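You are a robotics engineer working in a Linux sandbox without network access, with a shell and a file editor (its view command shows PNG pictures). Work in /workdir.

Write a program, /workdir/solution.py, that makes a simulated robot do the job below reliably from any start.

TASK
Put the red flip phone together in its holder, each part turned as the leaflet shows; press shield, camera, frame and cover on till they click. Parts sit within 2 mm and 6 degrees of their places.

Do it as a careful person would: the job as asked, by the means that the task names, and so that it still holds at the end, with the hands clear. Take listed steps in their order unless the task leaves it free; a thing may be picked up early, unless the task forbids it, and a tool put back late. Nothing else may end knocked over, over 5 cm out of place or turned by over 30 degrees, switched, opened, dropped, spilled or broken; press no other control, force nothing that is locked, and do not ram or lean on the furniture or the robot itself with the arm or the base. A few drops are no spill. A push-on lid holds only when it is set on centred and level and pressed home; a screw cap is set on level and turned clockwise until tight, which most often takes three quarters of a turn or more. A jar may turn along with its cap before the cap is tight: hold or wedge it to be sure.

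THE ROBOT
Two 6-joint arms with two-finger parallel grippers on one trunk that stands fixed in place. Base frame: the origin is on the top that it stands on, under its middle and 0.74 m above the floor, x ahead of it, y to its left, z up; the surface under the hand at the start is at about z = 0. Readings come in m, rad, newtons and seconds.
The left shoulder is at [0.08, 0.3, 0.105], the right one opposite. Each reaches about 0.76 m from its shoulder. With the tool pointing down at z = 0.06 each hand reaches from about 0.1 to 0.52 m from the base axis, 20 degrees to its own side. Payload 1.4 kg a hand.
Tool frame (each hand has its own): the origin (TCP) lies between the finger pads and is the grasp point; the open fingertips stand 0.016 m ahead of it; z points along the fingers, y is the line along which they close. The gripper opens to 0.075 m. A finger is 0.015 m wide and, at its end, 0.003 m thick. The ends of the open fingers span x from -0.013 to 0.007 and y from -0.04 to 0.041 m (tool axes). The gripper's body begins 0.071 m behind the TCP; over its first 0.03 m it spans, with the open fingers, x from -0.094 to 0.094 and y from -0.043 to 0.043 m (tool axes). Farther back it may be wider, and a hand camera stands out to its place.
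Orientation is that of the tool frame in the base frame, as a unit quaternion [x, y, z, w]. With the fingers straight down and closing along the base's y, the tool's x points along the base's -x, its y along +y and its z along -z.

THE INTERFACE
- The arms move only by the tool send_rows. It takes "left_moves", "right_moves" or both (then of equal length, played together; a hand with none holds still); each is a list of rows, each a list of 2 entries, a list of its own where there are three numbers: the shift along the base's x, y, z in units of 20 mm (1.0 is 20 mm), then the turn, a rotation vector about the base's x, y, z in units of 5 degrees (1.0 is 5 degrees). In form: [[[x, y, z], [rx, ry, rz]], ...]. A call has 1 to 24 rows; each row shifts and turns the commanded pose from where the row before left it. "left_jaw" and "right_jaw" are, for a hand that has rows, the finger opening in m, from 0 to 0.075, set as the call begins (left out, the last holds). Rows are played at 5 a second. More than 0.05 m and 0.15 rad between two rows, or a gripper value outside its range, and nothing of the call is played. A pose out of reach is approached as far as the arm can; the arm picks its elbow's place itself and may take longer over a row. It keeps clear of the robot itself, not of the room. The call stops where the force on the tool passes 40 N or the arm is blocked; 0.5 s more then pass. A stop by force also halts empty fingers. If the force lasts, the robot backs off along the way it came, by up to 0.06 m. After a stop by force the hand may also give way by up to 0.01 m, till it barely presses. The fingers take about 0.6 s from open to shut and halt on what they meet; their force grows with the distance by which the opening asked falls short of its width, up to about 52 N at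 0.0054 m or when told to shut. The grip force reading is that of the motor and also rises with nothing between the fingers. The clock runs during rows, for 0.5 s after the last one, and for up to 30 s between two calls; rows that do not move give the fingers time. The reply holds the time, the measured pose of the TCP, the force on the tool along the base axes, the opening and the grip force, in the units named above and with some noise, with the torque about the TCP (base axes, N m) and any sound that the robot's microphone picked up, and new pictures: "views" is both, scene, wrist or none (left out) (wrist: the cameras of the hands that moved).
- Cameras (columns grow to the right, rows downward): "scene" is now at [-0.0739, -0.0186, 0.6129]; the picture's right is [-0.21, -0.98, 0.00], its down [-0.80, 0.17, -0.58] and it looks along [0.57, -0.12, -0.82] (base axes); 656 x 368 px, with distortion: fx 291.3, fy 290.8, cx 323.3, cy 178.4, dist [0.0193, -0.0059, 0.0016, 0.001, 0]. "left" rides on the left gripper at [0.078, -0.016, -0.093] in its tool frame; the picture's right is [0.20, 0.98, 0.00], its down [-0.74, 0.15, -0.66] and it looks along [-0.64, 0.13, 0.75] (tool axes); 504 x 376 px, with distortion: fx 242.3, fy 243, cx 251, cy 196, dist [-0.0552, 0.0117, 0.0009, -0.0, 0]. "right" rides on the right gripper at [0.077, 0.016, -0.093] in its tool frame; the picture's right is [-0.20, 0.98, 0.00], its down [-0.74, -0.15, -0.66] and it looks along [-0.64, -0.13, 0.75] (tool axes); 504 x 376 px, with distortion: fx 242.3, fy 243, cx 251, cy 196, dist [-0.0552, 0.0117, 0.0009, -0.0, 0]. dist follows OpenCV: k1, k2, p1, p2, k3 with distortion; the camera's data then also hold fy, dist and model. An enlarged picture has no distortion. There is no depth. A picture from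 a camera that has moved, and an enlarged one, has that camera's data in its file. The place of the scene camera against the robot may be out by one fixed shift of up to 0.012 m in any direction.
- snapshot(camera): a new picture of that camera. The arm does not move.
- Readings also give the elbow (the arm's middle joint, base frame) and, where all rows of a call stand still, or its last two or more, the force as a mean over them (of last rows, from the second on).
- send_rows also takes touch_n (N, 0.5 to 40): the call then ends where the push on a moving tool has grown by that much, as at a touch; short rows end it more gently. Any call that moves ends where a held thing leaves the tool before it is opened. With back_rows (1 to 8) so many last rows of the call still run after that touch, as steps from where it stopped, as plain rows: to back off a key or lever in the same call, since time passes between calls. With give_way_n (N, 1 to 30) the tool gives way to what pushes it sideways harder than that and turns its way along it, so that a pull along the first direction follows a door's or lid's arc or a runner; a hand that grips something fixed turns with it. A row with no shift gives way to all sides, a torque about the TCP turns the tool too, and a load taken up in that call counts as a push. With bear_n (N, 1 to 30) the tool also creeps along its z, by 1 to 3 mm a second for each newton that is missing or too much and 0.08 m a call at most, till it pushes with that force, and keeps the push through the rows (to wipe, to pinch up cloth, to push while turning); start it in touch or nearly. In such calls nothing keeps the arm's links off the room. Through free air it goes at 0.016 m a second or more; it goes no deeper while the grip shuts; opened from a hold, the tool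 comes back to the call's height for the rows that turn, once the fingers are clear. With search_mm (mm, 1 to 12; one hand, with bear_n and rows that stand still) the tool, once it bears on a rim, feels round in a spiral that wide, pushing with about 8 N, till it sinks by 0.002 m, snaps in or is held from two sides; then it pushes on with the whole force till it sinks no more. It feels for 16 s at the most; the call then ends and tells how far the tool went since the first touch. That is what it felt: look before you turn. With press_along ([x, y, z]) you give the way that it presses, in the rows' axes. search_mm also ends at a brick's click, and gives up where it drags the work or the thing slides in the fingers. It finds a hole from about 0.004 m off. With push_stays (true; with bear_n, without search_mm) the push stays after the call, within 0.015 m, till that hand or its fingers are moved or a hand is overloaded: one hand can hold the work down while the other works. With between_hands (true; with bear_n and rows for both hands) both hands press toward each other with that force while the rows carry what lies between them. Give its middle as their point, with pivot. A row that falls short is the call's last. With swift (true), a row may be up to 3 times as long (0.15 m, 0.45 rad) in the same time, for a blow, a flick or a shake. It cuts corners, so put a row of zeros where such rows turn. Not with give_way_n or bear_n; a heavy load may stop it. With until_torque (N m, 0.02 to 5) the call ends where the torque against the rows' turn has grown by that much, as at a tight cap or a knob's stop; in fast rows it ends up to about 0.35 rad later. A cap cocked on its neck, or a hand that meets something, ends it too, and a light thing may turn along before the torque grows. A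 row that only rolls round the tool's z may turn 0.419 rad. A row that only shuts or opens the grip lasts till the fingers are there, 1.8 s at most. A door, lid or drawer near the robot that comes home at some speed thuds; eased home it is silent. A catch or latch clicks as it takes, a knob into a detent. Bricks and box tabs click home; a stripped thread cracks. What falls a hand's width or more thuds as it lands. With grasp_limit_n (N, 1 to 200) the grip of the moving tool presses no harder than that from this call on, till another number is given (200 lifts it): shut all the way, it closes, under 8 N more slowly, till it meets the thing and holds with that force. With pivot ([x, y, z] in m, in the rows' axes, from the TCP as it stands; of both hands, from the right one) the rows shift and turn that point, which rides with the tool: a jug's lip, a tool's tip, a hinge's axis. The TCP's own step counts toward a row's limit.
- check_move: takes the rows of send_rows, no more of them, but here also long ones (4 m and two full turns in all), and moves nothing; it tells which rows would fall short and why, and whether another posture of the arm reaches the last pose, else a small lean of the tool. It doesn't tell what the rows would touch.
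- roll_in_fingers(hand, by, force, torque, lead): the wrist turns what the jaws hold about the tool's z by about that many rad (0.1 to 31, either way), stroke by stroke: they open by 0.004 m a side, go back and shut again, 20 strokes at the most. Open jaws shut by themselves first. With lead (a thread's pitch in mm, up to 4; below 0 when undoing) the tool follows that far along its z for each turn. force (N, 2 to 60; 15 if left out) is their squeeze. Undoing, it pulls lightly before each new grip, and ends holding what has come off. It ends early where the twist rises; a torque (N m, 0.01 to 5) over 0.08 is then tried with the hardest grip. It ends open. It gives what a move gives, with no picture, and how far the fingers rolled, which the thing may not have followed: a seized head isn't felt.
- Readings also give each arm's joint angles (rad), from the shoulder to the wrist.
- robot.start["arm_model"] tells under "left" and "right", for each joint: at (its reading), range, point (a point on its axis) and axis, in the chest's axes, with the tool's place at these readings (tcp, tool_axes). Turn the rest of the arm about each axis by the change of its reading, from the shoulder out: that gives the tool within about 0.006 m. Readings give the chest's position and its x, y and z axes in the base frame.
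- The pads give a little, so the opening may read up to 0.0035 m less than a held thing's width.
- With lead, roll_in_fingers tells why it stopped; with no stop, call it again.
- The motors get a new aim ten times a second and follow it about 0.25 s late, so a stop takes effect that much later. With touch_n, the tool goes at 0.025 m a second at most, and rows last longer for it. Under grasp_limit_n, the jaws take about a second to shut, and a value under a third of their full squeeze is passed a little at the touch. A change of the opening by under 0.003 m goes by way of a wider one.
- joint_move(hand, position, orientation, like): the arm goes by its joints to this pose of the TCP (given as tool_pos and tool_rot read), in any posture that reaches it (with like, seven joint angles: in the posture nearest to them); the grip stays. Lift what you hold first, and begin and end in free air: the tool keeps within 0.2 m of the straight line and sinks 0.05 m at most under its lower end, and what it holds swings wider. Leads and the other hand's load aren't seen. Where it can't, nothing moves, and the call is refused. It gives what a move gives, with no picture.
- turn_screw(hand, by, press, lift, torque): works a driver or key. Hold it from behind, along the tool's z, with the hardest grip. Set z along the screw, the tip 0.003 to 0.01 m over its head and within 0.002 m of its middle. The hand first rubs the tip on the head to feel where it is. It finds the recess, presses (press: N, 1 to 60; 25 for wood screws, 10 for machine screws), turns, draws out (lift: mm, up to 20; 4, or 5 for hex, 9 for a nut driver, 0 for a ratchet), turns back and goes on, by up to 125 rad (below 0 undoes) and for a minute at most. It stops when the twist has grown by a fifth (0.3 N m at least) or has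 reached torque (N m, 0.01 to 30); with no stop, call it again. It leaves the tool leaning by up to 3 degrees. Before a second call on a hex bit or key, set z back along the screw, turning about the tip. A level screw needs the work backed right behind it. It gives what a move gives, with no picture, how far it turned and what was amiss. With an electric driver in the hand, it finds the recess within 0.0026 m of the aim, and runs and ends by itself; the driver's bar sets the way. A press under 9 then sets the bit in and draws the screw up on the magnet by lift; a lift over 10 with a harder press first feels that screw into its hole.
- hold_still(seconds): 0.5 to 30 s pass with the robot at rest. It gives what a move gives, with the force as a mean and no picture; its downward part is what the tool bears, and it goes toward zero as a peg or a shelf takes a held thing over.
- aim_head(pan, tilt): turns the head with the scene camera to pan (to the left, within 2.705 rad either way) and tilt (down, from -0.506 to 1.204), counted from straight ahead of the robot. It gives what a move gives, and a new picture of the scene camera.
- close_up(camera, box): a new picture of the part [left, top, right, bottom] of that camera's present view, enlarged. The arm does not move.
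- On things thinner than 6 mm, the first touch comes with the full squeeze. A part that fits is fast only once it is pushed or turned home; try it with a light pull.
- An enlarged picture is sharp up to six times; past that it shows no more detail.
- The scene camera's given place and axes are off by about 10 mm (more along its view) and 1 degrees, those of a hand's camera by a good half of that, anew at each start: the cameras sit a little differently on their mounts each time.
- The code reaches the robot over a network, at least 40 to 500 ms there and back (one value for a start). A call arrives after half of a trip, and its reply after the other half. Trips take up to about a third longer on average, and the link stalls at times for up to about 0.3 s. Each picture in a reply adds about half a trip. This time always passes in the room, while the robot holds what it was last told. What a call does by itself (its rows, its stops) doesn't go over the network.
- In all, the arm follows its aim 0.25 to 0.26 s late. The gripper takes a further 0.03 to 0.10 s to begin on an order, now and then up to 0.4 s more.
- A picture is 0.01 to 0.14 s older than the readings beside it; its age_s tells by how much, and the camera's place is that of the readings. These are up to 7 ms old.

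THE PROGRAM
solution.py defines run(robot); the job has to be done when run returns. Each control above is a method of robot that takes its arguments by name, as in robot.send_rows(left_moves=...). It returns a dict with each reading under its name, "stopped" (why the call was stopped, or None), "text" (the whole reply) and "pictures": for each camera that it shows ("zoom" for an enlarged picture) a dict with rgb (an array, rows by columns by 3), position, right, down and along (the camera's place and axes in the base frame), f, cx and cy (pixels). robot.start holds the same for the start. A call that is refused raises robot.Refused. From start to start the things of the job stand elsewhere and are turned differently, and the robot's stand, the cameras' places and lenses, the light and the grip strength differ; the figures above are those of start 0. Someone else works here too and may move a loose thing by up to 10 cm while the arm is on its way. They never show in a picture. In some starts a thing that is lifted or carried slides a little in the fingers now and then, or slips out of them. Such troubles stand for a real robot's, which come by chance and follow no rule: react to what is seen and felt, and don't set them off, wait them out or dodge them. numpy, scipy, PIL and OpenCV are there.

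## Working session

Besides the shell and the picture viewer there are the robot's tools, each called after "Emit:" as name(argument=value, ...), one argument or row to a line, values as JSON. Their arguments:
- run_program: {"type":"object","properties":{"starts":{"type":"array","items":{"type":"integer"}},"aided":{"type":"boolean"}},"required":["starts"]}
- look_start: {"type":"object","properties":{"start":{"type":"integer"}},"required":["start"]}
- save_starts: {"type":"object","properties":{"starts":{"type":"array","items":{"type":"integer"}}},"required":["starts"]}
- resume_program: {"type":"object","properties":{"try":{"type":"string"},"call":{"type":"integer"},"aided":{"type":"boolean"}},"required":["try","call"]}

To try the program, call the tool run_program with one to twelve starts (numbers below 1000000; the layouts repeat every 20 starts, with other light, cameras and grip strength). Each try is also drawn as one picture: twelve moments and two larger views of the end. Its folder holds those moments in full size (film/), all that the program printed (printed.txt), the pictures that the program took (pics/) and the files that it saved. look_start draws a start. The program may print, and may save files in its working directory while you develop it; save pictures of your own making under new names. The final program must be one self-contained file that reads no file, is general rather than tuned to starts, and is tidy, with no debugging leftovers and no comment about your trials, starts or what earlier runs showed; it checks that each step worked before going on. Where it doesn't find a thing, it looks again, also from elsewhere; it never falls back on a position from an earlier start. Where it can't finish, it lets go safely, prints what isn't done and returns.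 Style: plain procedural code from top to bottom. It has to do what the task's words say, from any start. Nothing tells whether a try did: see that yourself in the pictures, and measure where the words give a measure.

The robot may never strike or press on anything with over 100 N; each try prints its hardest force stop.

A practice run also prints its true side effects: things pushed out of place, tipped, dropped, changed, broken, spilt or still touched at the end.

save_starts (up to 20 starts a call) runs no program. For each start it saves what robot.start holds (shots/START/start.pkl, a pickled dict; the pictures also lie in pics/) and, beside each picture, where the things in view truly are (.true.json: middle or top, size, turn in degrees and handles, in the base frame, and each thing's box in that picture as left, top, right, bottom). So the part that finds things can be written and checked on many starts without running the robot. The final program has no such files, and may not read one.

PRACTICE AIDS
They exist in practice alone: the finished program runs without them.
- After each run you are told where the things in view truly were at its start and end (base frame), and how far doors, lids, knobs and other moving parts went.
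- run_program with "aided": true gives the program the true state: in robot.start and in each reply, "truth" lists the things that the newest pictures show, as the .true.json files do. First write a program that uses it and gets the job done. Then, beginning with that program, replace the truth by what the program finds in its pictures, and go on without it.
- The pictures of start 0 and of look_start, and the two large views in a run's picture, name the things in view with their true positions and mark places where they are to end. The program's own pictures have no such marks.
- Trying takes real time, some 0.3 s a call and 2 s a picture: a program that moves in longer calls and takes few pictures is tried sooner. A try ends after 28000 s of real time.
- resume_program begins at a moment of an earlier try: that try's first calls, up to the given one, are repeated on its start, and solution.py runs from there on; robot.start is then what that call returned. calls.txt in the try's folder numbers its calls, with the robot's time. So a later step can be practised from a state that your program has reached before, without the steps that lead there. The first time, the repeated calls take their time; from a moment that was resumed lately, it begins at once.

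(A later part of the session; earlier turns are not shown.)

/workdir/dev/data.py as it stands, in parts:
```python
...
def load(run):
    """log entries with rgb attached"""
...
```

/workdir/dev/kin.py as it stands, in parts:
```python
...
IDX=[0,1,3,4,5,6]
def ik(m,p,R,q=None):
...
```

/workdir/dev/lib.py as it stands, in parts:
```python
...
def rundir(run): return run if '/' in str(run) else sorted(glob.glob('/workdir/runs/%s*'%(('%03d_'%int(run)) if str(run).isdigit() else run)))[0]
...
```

```bash
cd /workdir; cut -c1-200 runs/015_start9/printed.txt; cat dev/lib.py dev/show.py dev/calls.py; ls runs/015_start13 runs/015_start13/film
```

```text
== housing
right [0.00 0.00 4.09 | 0.00 -2.00 0.00]
19 pick 19.00 [-13.97 22.88 -35.83 | 3.66 -1.02 -6.13] Fz-0 0.80 
21 pick 19.00 [-2.64 -3.09 -0.72 | -0.51 0.34 0.35] Fz-0 0.80 0.80 
23 pick 19.00 [0.38 0.37 -1.47 | -0.11 -0.59 0.88] Fz-1 0.80 0.80 
23 pick 0.00 [0.38 0.37 -20.47 | -0.11 -0.59 0.88] Fz-1 0.80 0.80 
25 pick 0.00 [0.60 1.27 -0.37 | 0.32 -0.56 0.71] Fz-0 0.80 0.83 
27 pick 0.00 [0.59 0.83 -1.43 | 0.05 -0.47 0.61] Fz0 0.83 0.82 
29 pick 0.00 [-0.38 0.36 -3.01 | -0.04 -0.52 0.62] Fz-0 0.82 0.83 
31 pick 0.00 [0.43 0.05 -0.29 | 0.21 -0.50 0.15] Fz1 0.83 0.82 
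32 shut 51.80 [0.32 -0.05 -4.38 | 0.08 1.46 0.15] Fz2 0.83 0.82 
34 held 51.80 [0.20 -0.02 -4.43 | 0.08 1.48 0.04] Fz-3 0.82 0.78 
36 set 13.00 [-16.90 21.09 -33.66 | -1.21 -0.26 -4.52] Fz-3 0.90 [0.20 -0.02 -4.43 | 0.08 1.48 0.04]
38 set 13.00 [1.24 -3.40 -1.81 | 0.45 -0.10 0.69] Fz-2 0.80 [0.23 -0.02 -4.51 | 0.15 1.42 0.07]
40 set 13.00 [0.01 0.79 2.43 | 0.31 -0.56 0.98] Fz-3 0.81 [0.23 -0.01 -4.53 | 0.18 1.41 0.08]
42 set 13.00 [-0.79 -0.98 -2.68 | -0.19 0.34 0.14] Fz-3 0.83 [0.22 0.00 -4.52 | 0.19 1.44 0.08]
42 set 0.30 [-0.79 -0.98 -15.38 | -0.19 0.34 0.14] Fz-3 0.83 [0.22 0.00 -4.52 | 0.19 1.44 0.08]
44 set 0.30 [4.67 3.23 -7.39 | 0.41 0.12 0.31] Fz1 0.90 [0.47 -0.08 -4.61 | 0.01 -0.20 0.06]
46 set 0.30 [-0.34 -0.12 -0.08 | -0.00 0.34 0.37] Fz5 0.79 [0.64 -0.05 -4.65 | 0.06 -1.27 0.07]
48 set 0.30 [-1.47 -3.19 -6.10 | -1.35 -0.32 1.02] Fz4 0.80 [0.68 0.06 -4.39 | 0.48 -0.84 -0.13]
50 set 0.30 [-0.08 0.38 -0.01 | 0.07 0.33 -0.05] Fz2 0.79 [0.77 0.05 -4.30 | 0.63 -1.47 -0.14]
52 set 0.30 [-0.51 0.04 -0.04 | -0.07 0.28 0.30] Fz1 0.79 [0.88 0.06 -4.34 | 0.76 -2.29 -0.10]
54 set 0.30 [-0.35 0.11 0.22 | 0.02 0.21 0.40] Fz1 0.79 [0.95 0.05 -4.31 | 0.77 -2.88 -0.09]
56 set 0.30 [-0.43 0.03 0.17 | -0.14 0.21 0.47] Fz1 0.80 [1.08 0.11 -4.36 | 0.86 -3.50 -0.05]
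59 open 57.60 [0.00 0.00 0.00 | 0.00 0.00 0.00] Fz-2 0.80 
62 result 0.81 [0.10 -0.17 -0.29 | -0.31 0.01 -0.46] Fz-2 0.91 
  wall 169 sim 113.6
== key mat
left [0.00 0.00 2.16 | 0.00 -6.00 0.00]
67 pick 9.70 [-15.51 9.76 -35.81 | 0.97 0.87 -2.22] Fz-1 1.00 
69 pick 9.70 [-3.64 -1.68 -0.64 | -0.61 0.87 -0.08] Fz-2 1.00 0.96 
71 pick 9.70 [-0.83 0.73 -0.63 | -0.40 0.06 0.54] Fz-1 0.96 0.96 
71 pick 0.00 [-0.83 0.73 -10.33 | -0.40 0.06 0.54] Fz-1 0.96 0.96 
73 pick 0.00 [1.58 -0.99 -1.53 | -0.32 -0.13 0.37] Fz-2 0.96 0.93 
75 pick 0.00 [-0.13 0.46 -0.73 | -0.69 -0.14 0.45] Fz1 0.93 0.93 
77 pick 0.00 [-1.10 0.45 -1.35 | -0.50 -0.19 0.39] Fz-2 0.93 0.93 
79 pick 0.00 [1.27 -0.06 -1.24 | -0.48 -0.43 0.43] Fz-1 0.93 0.93 
81 pick 0.00 [-1.07 -0.10 -2.52 | -0.32 0.13 0.43] Fz-1 0.93 0.94 
83 pick 0.00 [0.96 -1.06 -1.25 | -0.43 -0.12 0.44] Fz0 0.94 0.93 
85 pick 0.00 [-0.27 1.01 -1.96 | -0.40 -0.16 0.55] Fz-1 0.93 0.94 
88 shut 0.00 [-0.17 -0.23 -3.36 | -0.51 6.12 0.19] Fz1 0.94 0.94 
MISHAP the fingers have not shut on the key mat
  wall 212 sim 158.0
left [0.00 0.00 2.25 | 0.00 -8.00 0.00]
101 pick 9.70 [-17.94 8.71 -35.85 | 0.53 -0.60 -0.26] Fz-1 1.00 
103 pick 9.70 [-0.39 -1.40 -0.82 | -0.75 0.91 -0.37] Fz-2 1.00 0.95 
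103 pick 0.00 [-0.39 -1.40 -10.52 | -0.75 0.91 -0.37] Fz-2 1.00 0.95 
105 pick 0.00 [-1.61 0.46 -2.18 | -0.29 0.06 0.55] Fz-1 0.95 0.93 
107 pick 0.00 [0.49 -0.77 -0.16 | -0.74 -0.20 0.42] Fz-2 0.93 0.91 
109 pick 0.00 [-0.76 1.12 -2.32 | -0.44 -0.23 0.46] Fz-1 0.91 0.92 
111 pick 0.00 [1.94 -0.12 -0.24 | -0.50 -0.15 0.41] Fz2 0.92 0.91 
113 pick 0.00 [-1.33 0.13 -2.06 | -0.31 0.05 0.29] Fz0 0.91 0.93 
115 pick 0.00 [0.09 -0.82 -1.61 | -0.40 -0.33 0.31] Fz-1 0.93 0.93 
117 pick 0.00 [-0.58 2.36 -1.90 | -0.32 0.24 0.48] Fz-1 0.93 0.91 
120 shut 0.00 [1.34 -3.15 -1.87 | -0.86 7.63 0.54] Fz0 0.91 0.90 
MISHAP the fingers have not shut on the key mat
  wall 264 sim 206.5
left [0.00 0.00 2.25 | 0.00 -8.00 0.00]
133 pick 9.70 [-15.26 9.18 -33.21 | 0.76 -0.53 0.17] Fz-2 1.00 
135 pick 9.70 [-4.86 -1.04 -1.13 | -0.65 0.77 -0.04] Fz-1 1.00 0.96 
137 pick 9.70 [2.36 -0.98 -0.70 | -0.43 -0.41 0.21] Fz-2 0.96 0.95 
137 pick 0.00 [2.36 -0.98 -10.40 | -0.43 -0.41 0.21] Fz-2 0.96 0.95 
139 pick 0.00 [-1.13 0.02 -2.85 | -0.36 0.09 0.21] Fz-1 0.95 0.93 
141 pick 0.00 [-0.02 0.61 -0.34 | -0.27 -0.02 0.62] Fz-1 0.93 0.91 
142 shut 0.00 [-0.15 0.55 -2.60 | -0.22 8.09 0.64] Fz-0 0.93 0.91 
MISHAP the fingers have not shut on the key mat
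  wall 297 sim 240.0
import sys,glob; sys.path.insert(0,'/workdir/dev')
from data import *
for f in sorted(glob.glob('/workdir/src/*.py')): exec(open(f).read())
np.set_printoptions(precision=2,suppress=True,linewidth=200)
def rectify(vs,T,z,L,W,s=8,grid=10):
    """image with x to the right, y up"""
    xs=np.arange(-L/2,L/2,1/s); ys=np.arange(W/2,-W/2,-1/s)
    X=np.stack(np.broadcast_arrays(xs[None],ys[:,None],z),-1); out=np.zeros(X.shape,np.uint8)
    for v in vs:
        uv=pixels(v,apply(inv(v['camera'])@T,X)); h,w=v['hidden'].shape
        ok=(uv>0).all(2)&(uv[...,0]<w-1)&(uv[...,1]<h-1)
        out[ok]=sample(v['image'],uv)[ok]
    if grid:
        for x in np.arange(-200,200,grid):
            if abs(x)<L/2: cv2.putText(out,str(x),(int((x+L/2)*s)-6,10),0,0.35,(255,255,0))
            if abs(x)<W/2: cv2.putText(out,str(x),(0,int((W/2-x)*s)+3),0,0.35,(255,255,0))
            for y in np.arange(-200,200,grid): cv2.drawMarker(out,(int(round((x+L/2)*s)),int(round((W/2-y)*s))),(0,255,0),cv2.MARKER_CROSS,5)
    return out
def overlay(v,thing,T,im=None,k=1,reach=0.4):
    if im is None:
        im=v['image'].copy(); im[v['hidden']>0]=im[v['hidden']>0]*0.8+[40,0,40]
        im=cv2.resize(im.clip(0,255).astype(np.uint8),None,fx=k,fy=k,interpolation=cv2.INTER_CUBIC)
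    e=visible(v,thing,T)
    if len(e):
        f,n,ok,sc=match_edges(v,e,T,reach); err,_=edge_errors(v,e,T,f,n)
        uv=pixels(v,apply(inv(v['camera'])@T,e[:,:3]))
        for p,o,r,s in zip(uv,ok,err,sc):
            cv2.circle(im,tuple(np.round(((p+0.5)*k-0.5)*16).astype(int).tolist()),14,(0,255,0) if o and abs(r)<max(1,0.2*s) else (255,0,255),-1,cv2.LINE_AA,4)
    return im
TRUE0={'housing':pose(221.3,80,0,-95),'mat':pose(397,161,13,-9),'board':pose(410,240,13,-9),'sim':pose(376,-192,13,1),'ringer':pose(377,-242,13,1),'battery':pose(378,-301,13,1),'shield':pose(374,-99,13,1),'camera':pose(375,-147,13,1),'frame':pose(123,-116,0,224),'cover':pose(423,323,13,-9),'holder':pose(370,30,0,0),'wide':pose(410,240,0,-9),'narrow':pose(376,-203,0,1)}
LONG={'housing':'flip phone housing','mat':'key mat','board':'circuit board','sim':'sim card','ringer':'ringer','battery':'flat battery','shield':'shield can','camera':'camera module','frame':'middle frame','cover':'battery cover','holder':'holder','wide':'wide parts rest','narrow':'narrow parts rest'}
def model_views():
    V=views(load(6)); V={k:v for k,v in V.items() if not k.startswith(('flip','holder/left'))}
    V.update({k:v for k,v in views(load(7)).items() if not k.startswith(('step','fing','own','flip phone housing/right'))})
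    return {k:[as_view(p) for p in v if 'dist' not in p] for k,v in V.items()}

def load_survey(run):
    v=pickle.load(open(run+'/survey.pkl','rb')); v['image']=cv2.imread(run+'/survey.png')[:,:,::-1].astype(np.float32); v['hidden']=np.zeros(v['image'].shape[:2],np.uint8); return v
def six(T):
    t=to_twist(T) if np.ndim(T)==2 else T
    return '[%.2f %.2f %.2f | %.2f %.2f %.2f]'%(*t[:3],*np.degrees(t[3:]))
def rundir(run): return run if '/' in str(run) else sorted(glob.glob('/workdir/runs/%s*'%(('%03d_'%int(run)) if str(run).isdigit() else run)))[0]
def fits(run):
    run=rundir(run); F=pickle.load(open(run+'/fits.pkl','rb'))
    fs=sorted(glob.glob(run+'/pics/*zoom.png'),key=lambda f:int(os.path.basename(f).split('_')[0]))
    for f in F:
        for v in f['views']: v['file']=fs[v['n']]
    return F
def fviews(f):
    out=[]
    for v in f['views']:
        j=json.load(open(v['file'][:-3]+'json')); j['rgb']=cv2.imread(v['file'])[:,:,::-1]
        out.append(dict(as_view(j),camera=v['camera'],hidden=cv2.imdecode(v['hidden'],0)))
    return out
def fshow(fl,k=1,W=1600,path='/workdir/tmp/a.png'):
    ims=[]
    for f in fl:
        for v in fviews(f):
            im=overlay(v,f['thing'],f['T'],k=k); cv2.putText(im,'%d %s %.2f'%(f['call'],f['tag'],f['share']),(3,12),0,0.45,(255,255,0)); ims.append(im)
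    sheet(ims,path,W)
def mask_fingers(v,eye,opening):
    v['hidden'][:]=0
    for side in (1, -1):
        for sections in zip(FINGER, FINGER[1:]):
            hide(v, apply(inv(eye), [[x, side * (opening / 2 + y), z] for z, x0, x1, t in sections for x in (x0, x1) for y in (0, t)]), 0.5)
from lib import *
# show.py run scale call call ...
F=fits(sys.argv[1]); best={}
for f in F:
    if f['call'] not in best or f['share']>best[f['call']]['share']: best[f['call']]=f
fshow([best[min(best,key=lambda c:abs(c-int(a)))] for a in sys.argv[3:]],k=float(sys.argv[2]))
from lib import *
L=pickle.load(open(rundir(sys.argv[1])+'/log.pkl','rb'))
for a in sys.argv[2:]:
  lo,hi=(a.split('-')*2)[:2]
  for i in range(int(lo),int(hi)+1):
    d=L[i-1]
    if d['call']=='send_rows':
        h='left' if 'left_moves' in d['args'] else 'right'; m=np.array(d['args'][h+'_moves'])
        print(i,d['clock'],len(m),m[:,0].sum(0)*20,{k:v for k,v in d['args'].items() if 'moves' not in k},np.array(d[h+'_tool_pos'])*1000,d[h+'_ft_force'],d[h+'_grip_width'],d[h+'_finger_force'],d['stopped'] or '')
runs/015_start13:
calls.txt
film
film.png
fits.pkl
log.pkl
pics
printed.txt
solution.py

runs/015_start13/film:
00_0s.png
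01_37s.png
02_62s.png
03_94s.png
04_120s.png
05_155s.png
06_194s.png
07_240s.png
08_301s.png
09_395s.png
10_478s.png
11_531s.png
```

```bash
cd /workdir/dev; cat data.py kin.py plot.py; cat e4.py e5.py; python3 - <<'E'
from lib import *
L=pickle.load(open(rundir('015_start13')+'/log.pkl','rb'))
d=L[215]; print({k:v for k,v in d.items() if k!='text'}); print(d['text'])
s=pickle.load(open('/workdir/shots/13/start.pkl','rb')); print(s['arm_model']['right'])
E
```

```text
import numpy as np, cv2, pickle, json, glob, os
def load(run):
    """log entries with rgb attached"""
    run=glob.glob('/workdir/runs/%03d_*'%run)[0] if isinstance(run,int) else run
    L=pickle.load(open(run+'/log.pkl','rb'))
    fs={}
    for f in sorted(glob.glob(run+'/pics/*.png'),key=lambda f:int(os.path.basename(f).split('_')[0])):
        n,c=os.path.basename(f)[:-4].split('_')
        if int(n)>0: fs.setdefault(c,[]).append(f)
    for d in L:
        for c,p in d['pictures'].items():
            p['file']=fs[c].pop(0); p['rgb']=cv2.imread(p['file'])[:,:,::-1].copy()
    return L
def views(L):
    V={}
    for d in L:
        for c,p in d['pictures'].items():
            V.setdefault(d['tag'],[]).append(p)
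    return V
def mosaic(ps,f=None):
    ps=[p for p in ps if 'dist' not in p]
    f=f or max(p['f'] for p in ps)
    B=np.array([[(0-p['cx'])/p['f'],(0-p['cy'])/p['f'],(p['rgb'].shape[1]-1-p['cx'])/p['f'],(p['rgb'].shape[0]-1-p['cy'])/p['f']] for p in ps])*f
    x0,y0=B[:,:2].min(0); x1,y1=B[:,2:].max(0)
    M=np.zeros((int(y1-y0),int(x1-x0),3),np.uint8)
    for p in ps:
        s=f/p['f']; A=np.array([[s,0,-s*p['cx']-x0],[0,s,-s*p['cy']-y0]])
        cv2.warpAffine(p['rgb'],A,M.shape[1::-1],M,cv2.INTER_CUBIC,cv2.BORDER_TRANSPARENT)
    return dict(ps[0],rgb=M,f=f,cx=-x0,cy=-y0)
def sheet(ims,path,W=1600):
    rows=[];cur=[];w=0
    for i in ims:
        if cur and w+i.shape[1]>W: rows.append(cur);cur=[];w=0
        cur.append(i);w+=i.shape[1]
    rows.append(cur)
    W=max(sum(i.shape[1] for i in r) for r in rows)
    out=[]
    for r in rows:
        M=np.zeros((max(i.shape[0] for i in r),W,3),np.uint8);x=0
        for i in r: M[:i.shape[0],x:x+i.shape[1]]=i;x+=i.shape[1]
        out.append(M)
    cv2.imwrite(path,np.vstack(out)[:,:,::-1])
import numpy as np
from scipy.spatial.transform import Rotation as Rot
def fk(m,q,chest=(0,0,0.105),jac=False):
    R=np.eye(3); t=np.array(chest,float); A=[];P=[]
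    for i in range(7):
        a=np.array(m['axis'][i],float); p=np.array(m['point'][i])
        if not a.any(): continue
        a/=np.linalg.norm(a)
        A.append(R@a); P.append(R@p+t)
        r=Rot.from_rotvec(a*(q[i]-m['at'][i])).as_matrix()
        t=t+R@(p-r@p); R=R@r
    T=np.eye(4); T[:3,3]=R@np.array(m['tcp'])+t; T[:3,:3]=R@Rot.from_matrix(np.array(m['tool_axes']).T).as_matrix()
    if jac:
        A=np.array(A);P=np.array(P)
        return T,np.vstack([np.cross(A,T[:3,3]-P).T,A.T])
    return T
IDX=[0,1,3,4,5,6]
def ik(m,p,R,q=None):
    q=np.array(m['at'] if q is None else q,float)
    for _ in range(60):
        T,J=fk(m,q,jac=True)
        e=np.r_[p-T[:3,3],Rot.from_matrix(R@T[:3,:3].T).as_rotvec()]
        if np.linalg.norm(e)<1e-6: return q
        d=np.linalg.solve(J.T@J+1e-6*np.eye(6),J.T@e)
        q[IDX]+=d*min(1,0.3/np.abs(d).max())
    return None
import numpy as np, cv2
def plot(panels,path,W=1400,H=130):
    out=[]; cols=[(0,0,220),(200,0,0),(0,150,0),(0,0,0),(200,0,200)]
    for title,ys in panels:
        im=np.full((H,W,3),255,np.uint8); a=np.concatenate([np.asarray(y,float) for y in ys]); lo,hi=np.nanmin(a),np.nanmax(a)
        Y=lambda y:(H-6-(y-lo)/(hi-lo+1e-9)*(H-12))
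        if lo<0<hi: cv2.line(im,(0,int(Y(0))),(W,int(Y(0))),(200,200,200))
        for y,c in zip(ys,cols):
            p=np.c_[np.linspace(5,W-5,len(y)),Y(np.nan_to_num(np.asarray(y,float)))].astype(np.int32); cv2.polylines(im,[p],False,c,1,cv2.LINE_AA)
        cv2.putText(im,'%s [%.2f, %.2f]'%(title,lo,hi),(5,12),0,0.45,(0,0,0)); im[-1]=0; out.append(im)
    cv2.imwrite(path,np.vstack(out))
def run(robot):
    robot=init(robot); h='left'; m=robot.start['arm_model'][h]
    TAG[0]='init'; travel(robot,h,[0.41,0.24,0.05],0,5)
    q0=ik(m,CMD[h][0],CMD[h][1].as_matrix(),robot.last[h+'_joint angles'])
    TAG[0]='zero'
    for i in range(8): jrows(robot,h,[q0])
    TAG[0]='hold'
    for i in range(8): robot.hold_still(seconds=0.5)
    for j in (0,1,3,4,5):
        TAG[0]='j%d'%j; q=q0.copy(); n=10 if j==0 else 18
        for s in [1]*n+[-1]*(n+8):
            q[j]+=s*0.001; jrows(robot,h,[q])
        TAG[0]='back'; jrows(robot,h,[q0])
    for nr in (1,3,6):
      for i in range(5):
        TAG[0]='up'; d=np.array([-12,-18,0,-18,-18,20,20])*0.001
        TAG[0]='rep%d'%nr
        jrows(robot,h,[q0+d,q0+d]+[q0+d*(1-(k+1)/nr) for k in range(nr)])
        robot.close_up(camera=h,box=[130,85,370,265])
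    for per in (1,2):
      for i in range(5):
        TAG[0]='dith%d'%per
        d=np.array([6,9,0,-9,10,10,10])*0.001; n=22//per
        jrows(robot,h,[q0+d*(-1)**(k+i)*(1-0.8*k/n) for k in range(n) for _ in range(per)]+[q0])
        robot.close_up(camera=h,box=[130,85,370,265])
    save()
def run(robot):
    robot=init(robot); h='left'; m=robot.start['arm_model'][h]
    TAG[0]='init'; travel(robot,h,[0.41,0.3,0.05],0,5)
    f=lambda a,n=1:' '.join('%.*f'%(n,x) for x in a)
    def series(name,steps,**k):
        TAG[0]=name; P=[]; p0=np.array(robot.last[h+'_tool_pos'])
        for d in steps:
            r=go(robot,h,CMD[h][0]+np.array(d)/1000,**k); odd(r); P.append((np.array(r[h+'_tool_pos'])-p0)*1000)
        for a in range(3): print(name,'xyz'[a],f(np.array(P)[:,a]))
    series('tiny',[[0.001,0,0],[-0.001,0,0]]*10)
    series('y.1',[[0,0.1,0]]*40)
    series('y-.2',[[0,-0.2,0]]*30)
    series('y+-4',[[0,4,0],[0,-4,0]]*10)
    series('z+-4',[[0,0,4],[0,0,-4]]*10)
    series('x+-6',[[6,0,0],[-6,0,0]]*10)
    series('x+-6t',[[6,0,0],[-6,0,0]]*10,touch_n=35)
    series('z-.2',[[0,0,-0.2]]*30)
    save()
{'stopped': None, 'clock': 325.8, 'left_tool_pos': [0.2658, 0.3596, 0.1308], 'left_tool_rot': [-0.005, 1.0, 0.007, -0.008], 'left_ft_force': [2.2, -0.9, -0.2], 'left_wrist_torque': [0.07, -0.04, 0.07], 'left_grip_width': 0.075, 'left_finger_force': 0.0, 'left_joint angles': [-0.225, -0.047, 0.0, 1.852, 1.349, 1.588, -0.213], 'left_elbow': [0.0672, 0.3019, 0.3692], 'right_tool_pos': [0.4251, -0.0918, 0.0276], 'right_tool_rot': [-0.013, 0.996, 0.013, 0.087], 'right_ft_force': [1.2, 1.2, -1.6], 'right_wrist_torque': [0.08, 0.02, -0.07], 'right_grip_width': 0.0384, 'right_finger_force': 0.1, 'right_joint angles': [0.494, 0.613, 0.0, 1.395, 0.969, 1.627, 0.463], 'right_elbow':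 [0.2109, -0.2179, 0.321], "right joints allow a turn about the tool's z of": [1.571, -2.618], 'chest position': [0.0001, 0.0001, 0.105], 'chest axes': [[1.0, 0.0, 0.0], [0.0, 1.0, 0.0], [0.0, 0.0, 1.0]], 'head pan, tilt': [-0.002, 0.998], 'pictures': {}, 'call': 'send_rows', 'args': {'right_moves': [[[0.0, 0.0, 0.4], [0.0, 0.0, 0.0]], [[0.153963, 0.055389, -0.003844], [0.254597, -0.145498, -0.288724]], [[0.0, 0.0, 0.0], [0.0, 0.0, 0.0]], [[-0.031386, 0.003479, -0.011228], [-0.210711, -0.487606, 0.437889]], [[0.0, 0.0, 0.0], [0.0, 0.0, 0.0]], [[0.0, 0.0, -0.338379], [0.0, 0.0, 0.0]], [[0.0, 0.0, -0.15], [0.0, 0.0, 0.0]], [[0.0, 0.0, 0.0], [0.0, 0.0, 0.0]], [[0.0, 0.0, 0.0], [0.0, 0.0, 0.0]], [[0.004685, -0.000432, 0.066773], [0.031607, 0.073141, -0.065683]]]}, 'tag': 'shield'}
clock: 325.8
left_tool_pos: [0.2658, 0.3596, 0.1308]
left_tool_rot: [-0.005, 1.0, 0.007, -0.008]
left_ft_force: [2.2, -0.9, -0.2]
left_wrist_torque: [0.07, -0.04, 0.07]
left_grip_width: 0.075
left_finger_force: 0.0
left_joint angles: [-0.225, -0.047, 0.0, 1.852, 1.349, 1.588, -0.213]
left_elbow: [0.0672, 0.3019, 0.3692]
right_tool_pos: [0.4251, -0.0918, 0.0276]
right_tool_rot: [-0.013, 0.996, 0.013, 0.087]
right_ft_force: [1.2, 1.2, -1.6]
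right_wrist_torque: [0.08, 0.02, -0.07]
right_grip_width: 0.0384
right_finger_force: 0.1
right_joint angles: [0.494, 0.613, 0.0, 1.395, 0.969, 1.627, 0.463]
right_elbow: [0.2109, -0.2179, 0.321]
right joints allow a turn about the tool's z of: [1.571, -2.618]
chest position: [0.0001, 0.0001, 0.105]
chest axes: [[1.0, 0.0, 0.0], [0.0, 1.0, 0.0], [0.0, 0.0, 1.0]]
head pan, tilt: [-0.002, 0.998]
{'at': [0.00576, 0.43179, 0.0, 1.27322, 1.42873, 1.56573, 0.01117], 'range': [[-2.58309, 3.01942], [-1.53589, 2.05949], [0.0, 0.0], [0.03491, 3.05433], [-1.53589, 1.53589], [0.03491, 3.10669], [-2.05949, 2.05949]], 'point': [[0.06, -0.3, -0.0409], [0.08, -0.2999, 0.0], [0.08, -0.2999, 0.0], [0.1905, -0.2992, 0.2398], [0.4413, -0.2978, 0.2665], [0.4814, -0.2976, 0.1928], [0.4422, -0.2976, 0.1572]], 'axis': [[0.0, 0.0, 1.0], [-0.0058, 1.0, 0.0], [0.0, 0.0, 0.0], [-0.0058, 1.0, 0.0], [-0.0058, 1.0, 0.0], [-1.0, -0.0058, -0.0079], [0.0079, 0.0051, -1.0]], 'slides': [False, False, False, False, False, False, False], 'tcp': [0.3992, -0.2967, 0.0258], 'tool_axes': [[-1.0, 0.0054, -0.0079], [0.0054, 1.0, 0.0051], [0.0079, 0.0051, -1.0]]}
```

```bash
cd /workdir/dev; cat > jerr.py <<'E'
from lib import *
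from kin import fk,ik,IDX
Rot=Rotation
def jtrace(run):
    rd=rundir(run); L=pickle.load(open(rd+'/log.pkl','rb')); st=int(rd.split('start')[-1])
    s=pickle.load(open('/workdir/shots/%d/start.pkl'%(st%20),'rb'))
    C={h:[np.array(s[h+'_tool_pos']),Rot.from_quat(s[h+'_tool_rot'])] for h in ('left','right')}
    out=[]
    for i,d in enumerate(L,1):
        if d['call']!='send_rows': continue
        for h in C:
            if h+'_moves' not in d['args']: continue
            m=s['arm_model'][h]
            for a,b in d['args'][h+'_moves']:
                C[h][0]=C[h][0]+np.array(a)*0.02; C[h][1]=Rot.from_rotvec(np.radians(5)*np.array(b))*C[h][1]
            P,R=np.array(d[h+'_tool_pos']),Rot.from_quat(d[h+'_tool_rot'])
            reset=bool(d['stopped']) or 'out of reach' in d['text']
            if reset: C[h]=[P,R]
            qm=np.array(d[h+'_joint angles']); qc=ik(m,C[h][0],C[h][1].as_matrix(),qm); qi=ik(m,P,R.as_matrix(),qm)
            if qc is None or qi is None: continue
            out.append(dict(i=i,h=h,n=len(d['args'][h+'_moves']),tag=d['tag'],qc=qc[IDX],qm=qm[IDX],qi=qi[IDX],dp=(P-C[h][0])*1000,reset=reset,F=d[h+'_ft_force'],P=P*1000))
    return out
if __name__=='__main__':
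    np.set_printoptions(formatter={'float':lambda x:'%6.1f'%x})
    T=jtrace(sys.argv[1])
    for a in sys.argv[2:]:
        lo,hi=map(int,a.split('-'))
        for t in T:
            if lo<=t['i']<=hi: print(t['i'],t['h'][0],'%2d'%t['n'],t['dp'],(t['qi']-t['qc'])*1000,t['F'],'R' if t['reset'] else '')
        print()
E
python3 jerr.py 015_start13 19-62 71-112 211-282
```

```text
20 r 14 [  -0.8    0.0    0.2] [  -0.4   -2.4    1.6    1.3   -2.8    3.5] [-1.4, 1.0, 0.1] 
22 r 12 [   1.3    1.0    1.0] [  -1.4    1.6   -6.2    1.7   -2.3    1.4] [-3.9, -2.7, -1.1] 
24 r 10 [   0.7   -0.4   -1.2] [  -5.1    2.2    2.6   -5.9   -4.5   -2.0] [-3.5, -2.5, -0.9] 
26 r 10 [  -0.7    0.7   -0.4] [   1.8   -0.2    1.9   -2.1   -2.2    2.2] [-2.9, -2.2, -0.7] 
28 r 10 [  -0.1    0.7   -0.1] [  -0.3   -3.0    3.9   -5.5   -3.4    4.3] [-3.5, -2.4, -1.4] 
30 r 10 [  -0.0   -0.0    0.7] [  -2.4    0.0   -3.1    4.5   -3.9    0.7] [-3.9, -2.7, -0.1] 
32 r 10 [  -0.8   -0.3   -1.0] [  -1.2   -2.6    7.2   -5.9   -3.0    1.5] [0.9, -0.1, 1.0] 
34 r 10 [  -0.3    0.5    0.3] [   0.6    1.0   -2.3    2.9   -1.3    3.5] [-2.0, -1.2, 0.1] 
36 r 10 [   0.8    1.4    0.6] [   0.6    0.9   -3.5   -1.5   -2.6    1.2] [-3.6, -2.6, -0.3] 
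38 r  6 [   0.9    1.7    0.8] [   2.3    2.3   -5.9    0.5   -0.5    2.7] [-2.1, -2.5, 0.0] 
39 r  8 [  -0.5    1.5   -2.1] [   4.2    6.3    1.9   -5.1   -1.1    2.8] [0.2, -0.3, -2.8] 
41 r 13 [  -0.5    1.3    1.2] [   0.3   -0.1   -4.0    0.2   -8.8  -10.0] [-6.3, -7.4, -3.5] 
43 r 14 [  -1.0    0.4   -3.9] [   1.2    4.3    8.0   -7.2   -2.2    1.9] [-0.2, -1.4, -2.3] 
45 r 10 [  -0.2    0.2   -2.4] [  -0.4    2.6    5.3   -5.5   -2.4    1.2] [-2.3, -3.0, -3.3] 
47 r 12 [   0.9   -0.2   -2.6] [  -0.2    4.4    2.3   -5.3    4.5    2.8] [-4.6, -5.3, -2.0] 
49 r 10 [   0.1    0.3   -2.8] [  -0.6    9.1   -4.8    1.5   -2.4    1.2] [5.5, 6.6, 2.3] 
51 r 10 [   0.4    0.4   -1.3] [  -0.2    8.9  -10.2    6.2    0.1    1.8] [-5.0, -5.3, -1.3] 
53 r 10 [   0.5   -0.4   -2.2] [  -1.3   -3.6   15.0  -14.6    0.7    3.6] [-0.1, 0.1, 0.2] 
55 r 10 [   1.2    0.1   -0.9] [  -2.8    7.9   -9.9    4.6   -3.1    0.1] [-6.5, -5.6, -2.9] 
57 r 10 [   0.2    0.2   -1.6] [  -1.4   -0.8    8.0   -9.2   -3.4    1.8] [0.9, 1.1, 1.7] 
59 r 10 [  -0.6    0.8   -1.7] [   0.9    2.3    3.0   -4.2   -3.3    2.3] [2.8, 2.1, 3.5] 
61 r 10 [   0.5    0.6    1.1] [  -2.0    0.2   -4.3    1.3   -6.2   -0.6] [-6.3, -6.6, -1.9] 

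72 l 14 [   0.7   -0.1   -0.6] [   2.5   -0.0    1.7   -5.5    5.0   -1.3] [-4.6, 2.6, -0.8] 
74 l 11 [  -0.6    0.7   -0.2] [   1.0   -4.6    5.6   -2.9    5.2    2.7] [-4.5, 1.1, -0.4] 
76 l 10 [  -0.6    0.9   -0.5] [   0.0   -6.2    8.7   -6.8    3.0   -2.5] [-1.8, 1.6, 0.4] 
78 l 10 [  -0.6   -0.4    0.5] [   5.4   -6.2    4.4   -3.0    4.6   -1.9] [-3.6, 2.2, -1.0] 
80 l 10 [   0.3   -0.6   -0.0] [   4.5   -2.1    1.7   -3.7    5.3    3.1] [-4.3, 1.8, -1.4] 
82 l 10 [   0.0    0.6   -0.2] [   0.0   -2.2    3.0   -2.7    3.2   -0.4] [-3.8, 2.4, -1.5] 
84 l 10 [  -0.6    1.3   -0.4] [  -0.7   -7.3    9.7   -7.0    3.4   -4.4] [-3.8, 2.6, -0.9] 
86 l 10 [   0.6   -0.2   -0.2] [   3.7   -1.5    1.8   -5.0    6.2   -0.3] [-4.5, 1.2, -0.2] 
88 l 10 [  -0.6   -0.2    0.5] [   4.6   -6.8    5.2   -3.6    4.1   -2.9] [-4.0, 1.8, -0.5] 
90 l  6 [  -0.6   -0.7   -0.0] [   6.9   -0.8    0.6    0.3    6.2    1.5] [3.3, -1.8, -0.1] 
91 l  7 [  -0.0   -0.4   -2.0] [   3.6    3.1    4.2   -6.3    3.5    0.2] [-0.3, -0.9, -1.8] 
93 l 11 [  -0.2   -1.9   -1.1] [   2.8   -1.2    5.8  -10.6   -4.2   -6.6] [-2.4, 2.2, -1.4] 
95 l 13 [  -0.4    1.5   -2.1] [   0.6   -1.4   11.0   -6.2    7.0   -0.1] [-0.5, 0.3, -1.6] 
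97 l 10 [   0.5    1.7   -1.9] [  -2.6   -3.8   13.5  -11.0    2.7   -3.9] [-2.2, 2.6, -2.0] 
99 l 11 [   0.3    1.3   -2.2] [  -0.5    2.2    5.2   -4.1    4.8   -4.2] [2.9, -2.2, 0.2] 
101 l 10 [  -0.7    1.0   -1.7] [   1.4    1.8    4.2   -0.7    4.7   -2.6] [-1.5, 0.9, -1.7] 
103 l 10 [  -1.0    0.7   -1.8] [   2.2    0.7    6.4   -2.5    4.7   -0.8] [-2.3, 1.8, -2.5] 
105 l 10 [   0.6    1.0   -2.1] [  -0.0    2.2    4.6   -5.3    5.9   -4.0] [-1.9, 1.4, -1.5] 
107 l 10 [  -0.1    1.1   -2.0] [   0.5    0.7    6.8   -4.8    5.1   -3.6] [-1.3, 0.9, -2.3] 
109 l 10 [   1.1    1.2   -0.7] [  -2.0   -2.0    5.6   -6.4    3.6   -5.4] [-2.4, 2.7, -1.7] 
111 l 10 [   0.6    0.8   -1.4] [   0.7    6.0   -4.3    2.8    7.0   -3.9] [2.3, -1.6, -0.8] 

212 r 14 [   3.0    0.8   -1.3] [  -1.4   11.4  -13.6    0.5    1.8    6.5] [-6.9, -3.3, -1.5] 
214 r 11 [   0.6    0.6   -2.9] [   0.0    9.0   -3.0   -2.1   -0.6    3.9] [-4.8, -2.5, 0.1] 
216 r 10 [   0.3    0.4   -4.9] [   0.5   13.0   -1.1   -4.2    1.3    6.2] [1.2, 1.2, -1.6] 
218 r 10 [   0.4    0.2   -3.9] [   0.4   12.2   -3.9   -0.2    2.7    5.8] [5.3, 3.4, 1.1] 
220 r 10 [   4.1   -0.0   -1.3] [  -4.8   12.9  -15.3    0.0    0.5    3.9] [-4.8, -2.9, -0.2] 
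222 r 10 [   1.2    0.1   -4.1] [  -1.8   16.6  -10.2    2.7   -1.1    2.9] [4.8, 2.4, -0.7] 
224 r 10 [   1.1    1.5   -4.7] [   2.5   17.6   -9.5   -0.5    3.2    5.5] [-1.5, -2.1, -2.4] 
226 r 10 [   1.4    0.3   -5.7] [   0.2   18.0   -6.0   -3.4    3.6    4.3] [-1.3, -0.4, -3.0] 
228 r 10 [   1.6    1.7   -4.2] [   2.3   13.7   -5.3   -6.1    3.2    7.3] [-5.1, -3.3, -1.4] 
230 r  6 [   1.7    0.7   -4.2] [   0.1   12.1   -2.7   -7.2    2.9    5.2] [-0.3, 0.5, -0.8] 
231 l  3 [   2.0   -2.0   -0.7] [  12.4   -1.2    2.7   -9.2    5.6   16.8] [1.2, 0.0, 0.0] 
232 r  3 [   1.8    0.8   -4.1] [   0.2   12.6   -3.9   -6.5    2.9    5.3] [-2.3, -1.6, -1.4] 
233 r  3 [   3.4    0.9   -7.0] [  -0.9    4.5   20.2  -33.3    3.8    3.9] [1.4, 0.2, -1.1] 
234 r 10 [   4.9   -1.1   -0.4] [   7.4   14.9  -12.7   -7.2   14.3   21.4] [3.2, -0.4, 1.0] 
242 r 11 [   0.7    0.3   -1.0] [  -0.1    9.8  -11.7    6.9   -2.3   -9.1] [-7.1, -3.3, -2.0] 
244 r 14 [   1.6    1.5   -2.7] [   1.3    6.8   -0.0  -10.0    0.8    5.2] [-5.5, -3.5, -0.7] 
246 r 10 [   1.0   -0.2   -5.5] [  -2.3   17.2   -5.4   -0.7   -0.3    6.6] [1.0, 1.5, -1.0] 
248 r 11 [  -0.1    0.5   -4.9] [   1.9   10.7    2.3   -6.3    2.8    4.0] [-3.1, -3.5, -1.4] 
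250 r 10 [   0.9   -0.2   -4.6] [  -3.3   13.7   -3.3   -2.5   -4.1    2.6] [3.9, 1.4, -1.1] 
252 r 10 [   2.5    0.6   -4.8] [  -0.6   15.9   -5.9   -7.3    3.7    4.4] [-3.7, -2.3, -0.8] 
254 r 10 [   0.7   -0.1   -4.5] [   0.4   13.5   -3.4   -1.4    4.9    7.0] [-1.0, -0.3, -1.7] 
256 r 10 [  -0.1   -0.8   -5.2] [  -2.0   11.6    2.3   -3.7   -0.5    4.1] [5.4, 3.5, 0.1] 
258 r  6 [  -0.0   -0.6   -4.9] [  -2.4   11.2    1.8   -3.8   -2.3    3.9] [5.0, 1.6, 0.1] 
259 r  7 [   0.7    1.4   -6.6] [   1.1   11.3    8.5  -14.9   -1.9    3.3] [0.8, 0.1, -2.4] 
261 r  5 [   3.4   -0.6    1.4] [  -6.3   11.5  -25.1   10.6   -4.6  -17.0] [-7.5, -7.7, -2.1] 
263 r 13 [   0.8   -0.1   -3.7] [  -0.5   16.1  -13.8    9.1    3.1    5.0] [-2.3, -2.3, -1.9] 
265 r 10 [   1.5    1.0   -3.4] [  -0.4    8.7   -1.2   -7.5    1.4    2.4] [-4.0, -3.7, -2.1] 
267 r 11 [   4.0    0.6   -0.8] [  -5.7    8.3  -10.1   -4.7   -2.5   -2.1] [-6.0, -5.2, -1.3] 
269 r 11 [   0.6   -1.1   -2.2] [  -3.1    5.5   -1.3    1.6   -1.9   -0.3] [-5.9, -6.9, -1.4] 
271 r 10 [  -0.5   -1.7   -2.6] [  -3.0   12.1  -11.9   16.1   -3.4    1.2] [-4.0, -4.6, -0.7] 
273 r 10 [   0.4   -1.4   -3.4] [  -3.7   15.1  -14.0   14.5   -2.2    4.1] [-2.8, -3.1, -1.6] 
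275 r 10 [   2.8    0.7   -0.9] [  -4.5    5.0   -3.8   -7.5   -4.6   -2.1] [-6.2, -5.7, -0.8] 
277 r 11 [  -0.3   -3.0   -2.5] [  -3.7   -0.2    9.3    0.0    1.0   -0.7] [-6.1, -6.4, -1.2] 
279 r 10 [  -0.3   -2.0   -3.2] [  -1.7    8.5   -3.3    8.4    3.1    3.3] [-3.2, -3.9, -2.0] 
281 r 10 [   0.8   -2.6   -4.5] [  -5.6   13.0   -6.0    8.4   -1.8   -1.2] [-4.1, -5.5, -0.9] 
```

```bash
cd /workdir/dev; ls ../runs; grep -v '^ ' ../runs/009*/printed.txt | cut -c1-260; python3 calls.py 9 3-24 | cut -c1-150; cat e6.py; cat ../runs/010*/printed.txt | cut -c1-250 | head -40
```

```text
002_start1
003_start0
004_start0
005_start0
006_start0
007_start0
008_start0
009_start0
010_start12
010_start7
010_start9
011_start0
011_start1
012_start10
013_start0
014_start0
015_start13
015_start9
tiny x 0.1 0.1 0.2 0.2 0.2 0.2 0.2 0.3 0.3 0.3 0.3 0.3 0.3 0.4 0.4 0.4 0.4 0.4 0.4 0.4
tiny y 0.2 0.2 0.2 0.2 0.2 0.3 0.3 0.3 0.3 0.3 0.3 0.4 0.4 0.4 0.4 0.4 0.4 0.4 0.4 0.4
tiny z 0.0 0.0 0.0 0.1 0.1 0.1 0.2 0.2 0.2 0.2 0.3 0.3 0.3 0.3 0.4 0.4 0.4 0.4 0.4 0.5
y.1 x 0.0 0.0 0.2 0.3 0.4 0.4 0.5 0.5 0.6 0.6 0.7 0.7 0.9 0.9 0.8 0.9 0.9 0.9 0.9 0.9 0.9 0.8 0.9 0.9 0.9 0.9 0.9 0.9 1.0 1.0 1.1 1.2 1.2 1.2 1.3 1.3 1.3 1.5 1.6 1.6
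y.1 y 0.0 0.1 0.3 0.3 0.4 0.4 0.4 0.4 0.4 0.4 0.5 0.5 0.9 1.0 1.5 1.5 1.5 1.6 1.6 1.6 1.9 2.2 2.2 2.2 2.2 2.2 2.3 2.3 2.3 2.3 2.7 2.7 2.7 2.7 2.8 2.8 2.8 3.5 3.6 3.6
y.1 z 0.0 0.0 0.0 0.0 0.0 0.1 0.1 0.1 0.1 0.2 0.2 0.2 -0.1 -0.1 -0.1 -0.1 -0.1 -0.1 -0.1 -0.1 -0.1 -0.1 -0.1 -0.1 -0.1 -0.1 -0.1 -0.1 -0.1 -0.1 -0.1 0.0 0.0 0.0 0.0 0.0 0.0 0.1 0.2 0.2
y-.2 x 0.1 0.1 0.2 0.2 -1.0 -0.9 -0.9 -0.8 -0.8 -0.8 -0.8 -0.9 -0.9 -0.9 -1.0 -1.0 -0.9 -0.8 -0.8 -0.8 -0.9 -0.9 -0.9 -1.1 -1.0 -1.0 -0.7 -0.8 -0.6 -0.7
y-.2 y 0.0 0.0 0.1 0.1 -0.6 -0.6 -0.6 -0.6 -0.6 -0.6 -1.4 -1.4 -1.3 -1.8 -1.9 -1.9 -2.5 -2.5 -2.5 -2.8 -2.8 -2.9 -2.9 -3.3 -3.7 -3.7 -3.9 -3.9 -4.3 -4.6
y-.2 z 0.0 0.0 0.1 0.1 -0.7 -0.6 -0.6 -0.6 -0.5 -0.5 -0.5 -0.5 -0.5 -0.5 -0.5 -0.5 -0.8 -0.7 -0.7 -0.6 -0.6 -0.6 -0.6 -0.8 -0.9 -0.9 -0.5 -0.5 -0.6 -0.5
y+-4 x 0.0 0.0 0.0 0.2 0.1 0.3 0.2 0.5 0.6 0.5 0.7 0.4 0.4 0.4 0.8 0.6 0.2 0.4 0.4 0.6
y+-4 y 2.8 0.2 2.4 0.4 3.1 0.9 2.8 0.1 3.1 -0.1 3.1 -0.1 2.8 0.4 3.3 0.3 3.1 0.2 3.0 0.1
y+-4 z -0.3 0.0 0.0 -0.1 -0.2 0.0 -0.1 0.0 0.4 0.5 0.2 0.4 0.3 0.3 0.4 0.3 0.3 0.2 0.4 0.5
z+-4 x 0.3 -0.6 0.6 -0.3 1.3 -0.6 0.5 -1.3 1.2 -0.5 1.1 0.8 1.7 -0.6 2.2 0.5 0.5 -0.8 0.5 -0.3
z+-4 y -0.2 -0.2 -0.3 -0.1 -0.3 -0.2 -0.6 -0.5 -0.9 -0.7 0.0 -0.3 -0.2 -0.1 -0.5 -0.3 -0.3 -0.3 -0.5 -0.4
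z+-4 z 1.5 0.6 1.8 0.7 2.2 0.5 1.7 0.1 2.1 0.5 2.3 1.4 2.3 0.3 2.8 1.3 1.8 0.7 1.8 0.6
x+-6 x 6.4 0.2 7.1 -0.3 6.9 0.4 5.9 0.2 6.0 -0.3 6.7 0.0 7.2 0.6 6.6 0.7 6.7 0.7 6.9 0.3
x+-6 y 0.2 -0.3 -0.1 0.0 0.1 0.1 0.4 0.3 0.0 0.0 0.3 0.2 -0.3 -0.4 0.2 0.3 0.3 -0.1 0.3 -0.1
x+-6 z -1.1 -2.3 -0.8 -2.8 -1.0 -1.9 -0.9 -2.1 -0.8 -2.1 -0.9 -1.8 -0.5 -1.9 -0.7 -1.7 -0.4 -2.1 -0.7 -1.8
x+-6t x 5.9 -0.8 6.3 -1.0 6.5 -0.2 6.0 0.0 6.8 -0.8 6.8 0.1 7.6 0.9 6.0 0.8 6.3 0.4 6.6 -0.3
x+-6t y -0.3 -0.1 0.2 0.4 0.0 0.0 -0.2 -0.2 -0.1 0.1 0.6 0.4 0.6 0.3 -0.3 0.1 -0.2 -0.3 0.2 0.0
x+-6t z 1.3 -0.2 1.0 -0.9 0.9 -0.4 1.0 -1.2 1.2 -1.2 0.9 -1.1 1.4 -0.3 1.3 -0.1 0.8 -0.3 0.9 -0.3
z-.2 x -0.6 -0.6 -0.5 -0.4 -0.6 -0.8 -0.9 -0.9 -0.9 -1.0 -0.6 -0.6 -0.6 -0.6 -0.6 -0.5 -0.5 -0.8 -0.6 -0.6 -0.6 -0.4 -0.5 -0.5 -0.2 -0.1 -0.2 -0.2 -0.1 -0.1
z-.2 y 0.0 0.0 0.3 0.3 0.1 0.0 0.0 0.0 0.0 0.0 0.4 0.4 0.4 0.4 0.4 -0.1 -0.1 0.3 -0.2 -0.2 0.1 -0.3 -0.3 -0.3 0.2 0.1 0.1 0.1 0.5 0.5
z-.2 z -0.2 -0.2 -0.4 -0.5 -1.1 -1.4 -1.4 -1.4 -1.4 -1.4 -1.6 -1.6 -1.6 -1.6 -1.6 -1.6 -1.6 -2.3 -2.4 -2.4 -3.0 -3.0 -3.0 -3.0 -3.4 -3.4 -3.4 -3.4 -3.6 -3.6
3 3.2 1 [-0.  0.  0.] {} [407.3 299.   49.8] [2.1, 0.3, -1.3] 0.075 0.1 
4 4.1 1 [0. 0. 0.] {} [407.4 299.   49.8] [1.8, -0.3, -1.0] 0.075 0.0 
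5 4.9 1 [-0.  0.  0.] {} [407.4 299.   49.9] [1.5, -0.6, -1.0] 0.075 0.0 
6 5.7 1 [0. 0. 0.] {} [407.4 299.   49.9] [2.3, -0.4, -1.2] 0.075 0.0 
7 6.5 1 [-0.  0.  0.] {} [407.4 299.1  49.9] [2.0, -1.3, -0.5] 0.075 0.0 
8 7.4 1 [0. 0. 0.] {} [407.4 299.1  50. ] [2.2, 1.4, -0.8] 0.075 0.0 
9 8.2 1 [-0.  0.  0.] {} [407.5 299.1  50. ] [1.9, -0.6, -0.5] 0.075 0.0 
10 9.0 1 [0. 0. 0.] {} [407.5 299.1  50. ] [1.6, -0.4, -1.0] 0.075 0.0 
11 9.8 1 [-0.  0.  0.] {} [407.5 299.1  50. ] [2.4, -0.1, 0.6] 0.075 0.1 
12 10.7 1 [0. 0. 0.] {} [407.5 299.1  50.1] [2.1, -1.1, -1.1] 0.075 0.1 
13 11.5 1 [-0.  0.  0.] {} [407.5 299.2  50.1] [2.3, -0.5, -0.8] 0.075 0.1 
14 12.5 1 [0. 0. 0.] {} [407.5 299.2  50.1] [2.5, -1.4, 0.0] 0.075 0.0 
15 13.3 1 [-0.  0.  0.] {} [407.6 299.2  50.1] [2.3, -0.6, -0.2] 0.075 0.0 
16 14.1 1 [0. 0. 0.] {} [407.6 299.2  50.2] [1.6, 0.2, -0.4] 0.075 0.0 
17 15.0 1 [-0.  0.  0.] {} [407.6 299.2  50.2] [1.4, 0.2, -0.6] 0.075 0.1 
18 15.8 1 [0. 0. 0.] {} [407.6 299.2  50.2] [1.4, -0.2, 0.0] 0.075 0.0 
19 16.6 1 [-0.  0.  0.] {} [407.6 299.2  50.2] [1.4, -1.3, -1.0] 0.075 0.1 
20 17.5 1 [0. 0. 0.] {} [407.6 299.2  50.2] [2.1, 0.1, -0.1] 0.075 0.0 
21 18.3 1 [-0.  0.  0.] {} [407.6 299.2  50.3] [1.7, -1.0, 0.0] 0.075 0.0 
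22 19.1 1 [0.  0.1 0. ] {} [407.6 299.2  50.3] [1.5, -1.3, -0.8] 0.075 0.1 
23 20.0 1 [0.  0.1 0. ] {} [407.6 299.3  50.3] [0.6, -0.8, 0.0] 0.075 0.1 
24 20.8 1 [0.  0.1 0. ] {} [407.8 299.5  50.3] [-2.4, -0.8, -1.8] 0.075 0.2 
def run(robot):
    robot=init(robot)
    for h,s in (('left',1),('right',-1)):
        TAG[0]='go'; travel(robot,h,[0.2,s*0.16,0.11],-s*110,0)
        for jaw in (0.075,0.07,0.05,0.03,0.012):
            TAG[0]='%s/%d'%(h,jaw*1000)
            r=go(robot,h,CMD[h][0],still=3,views='wrist',**{h+'_jaw':jaw})
            R=Rot.from_quat(r[h+'_tool_rot'])
            for y in (1,-1):
                uv=proj(r['pictures'][h],np.array(r[h+'_tool_pos'])+R.apply([0.004,y*(jaw/2+0.002),0.016]))
                robot.close_up(camera=h,box=[int(uv[0]-42),int(uv[1]-31),int(uv[0]+42),int(uv[1]+31)])
        TAG[0]='go'; travel(robot,h,[0.3,s*0.3,0.11],0,0)
    save()
```

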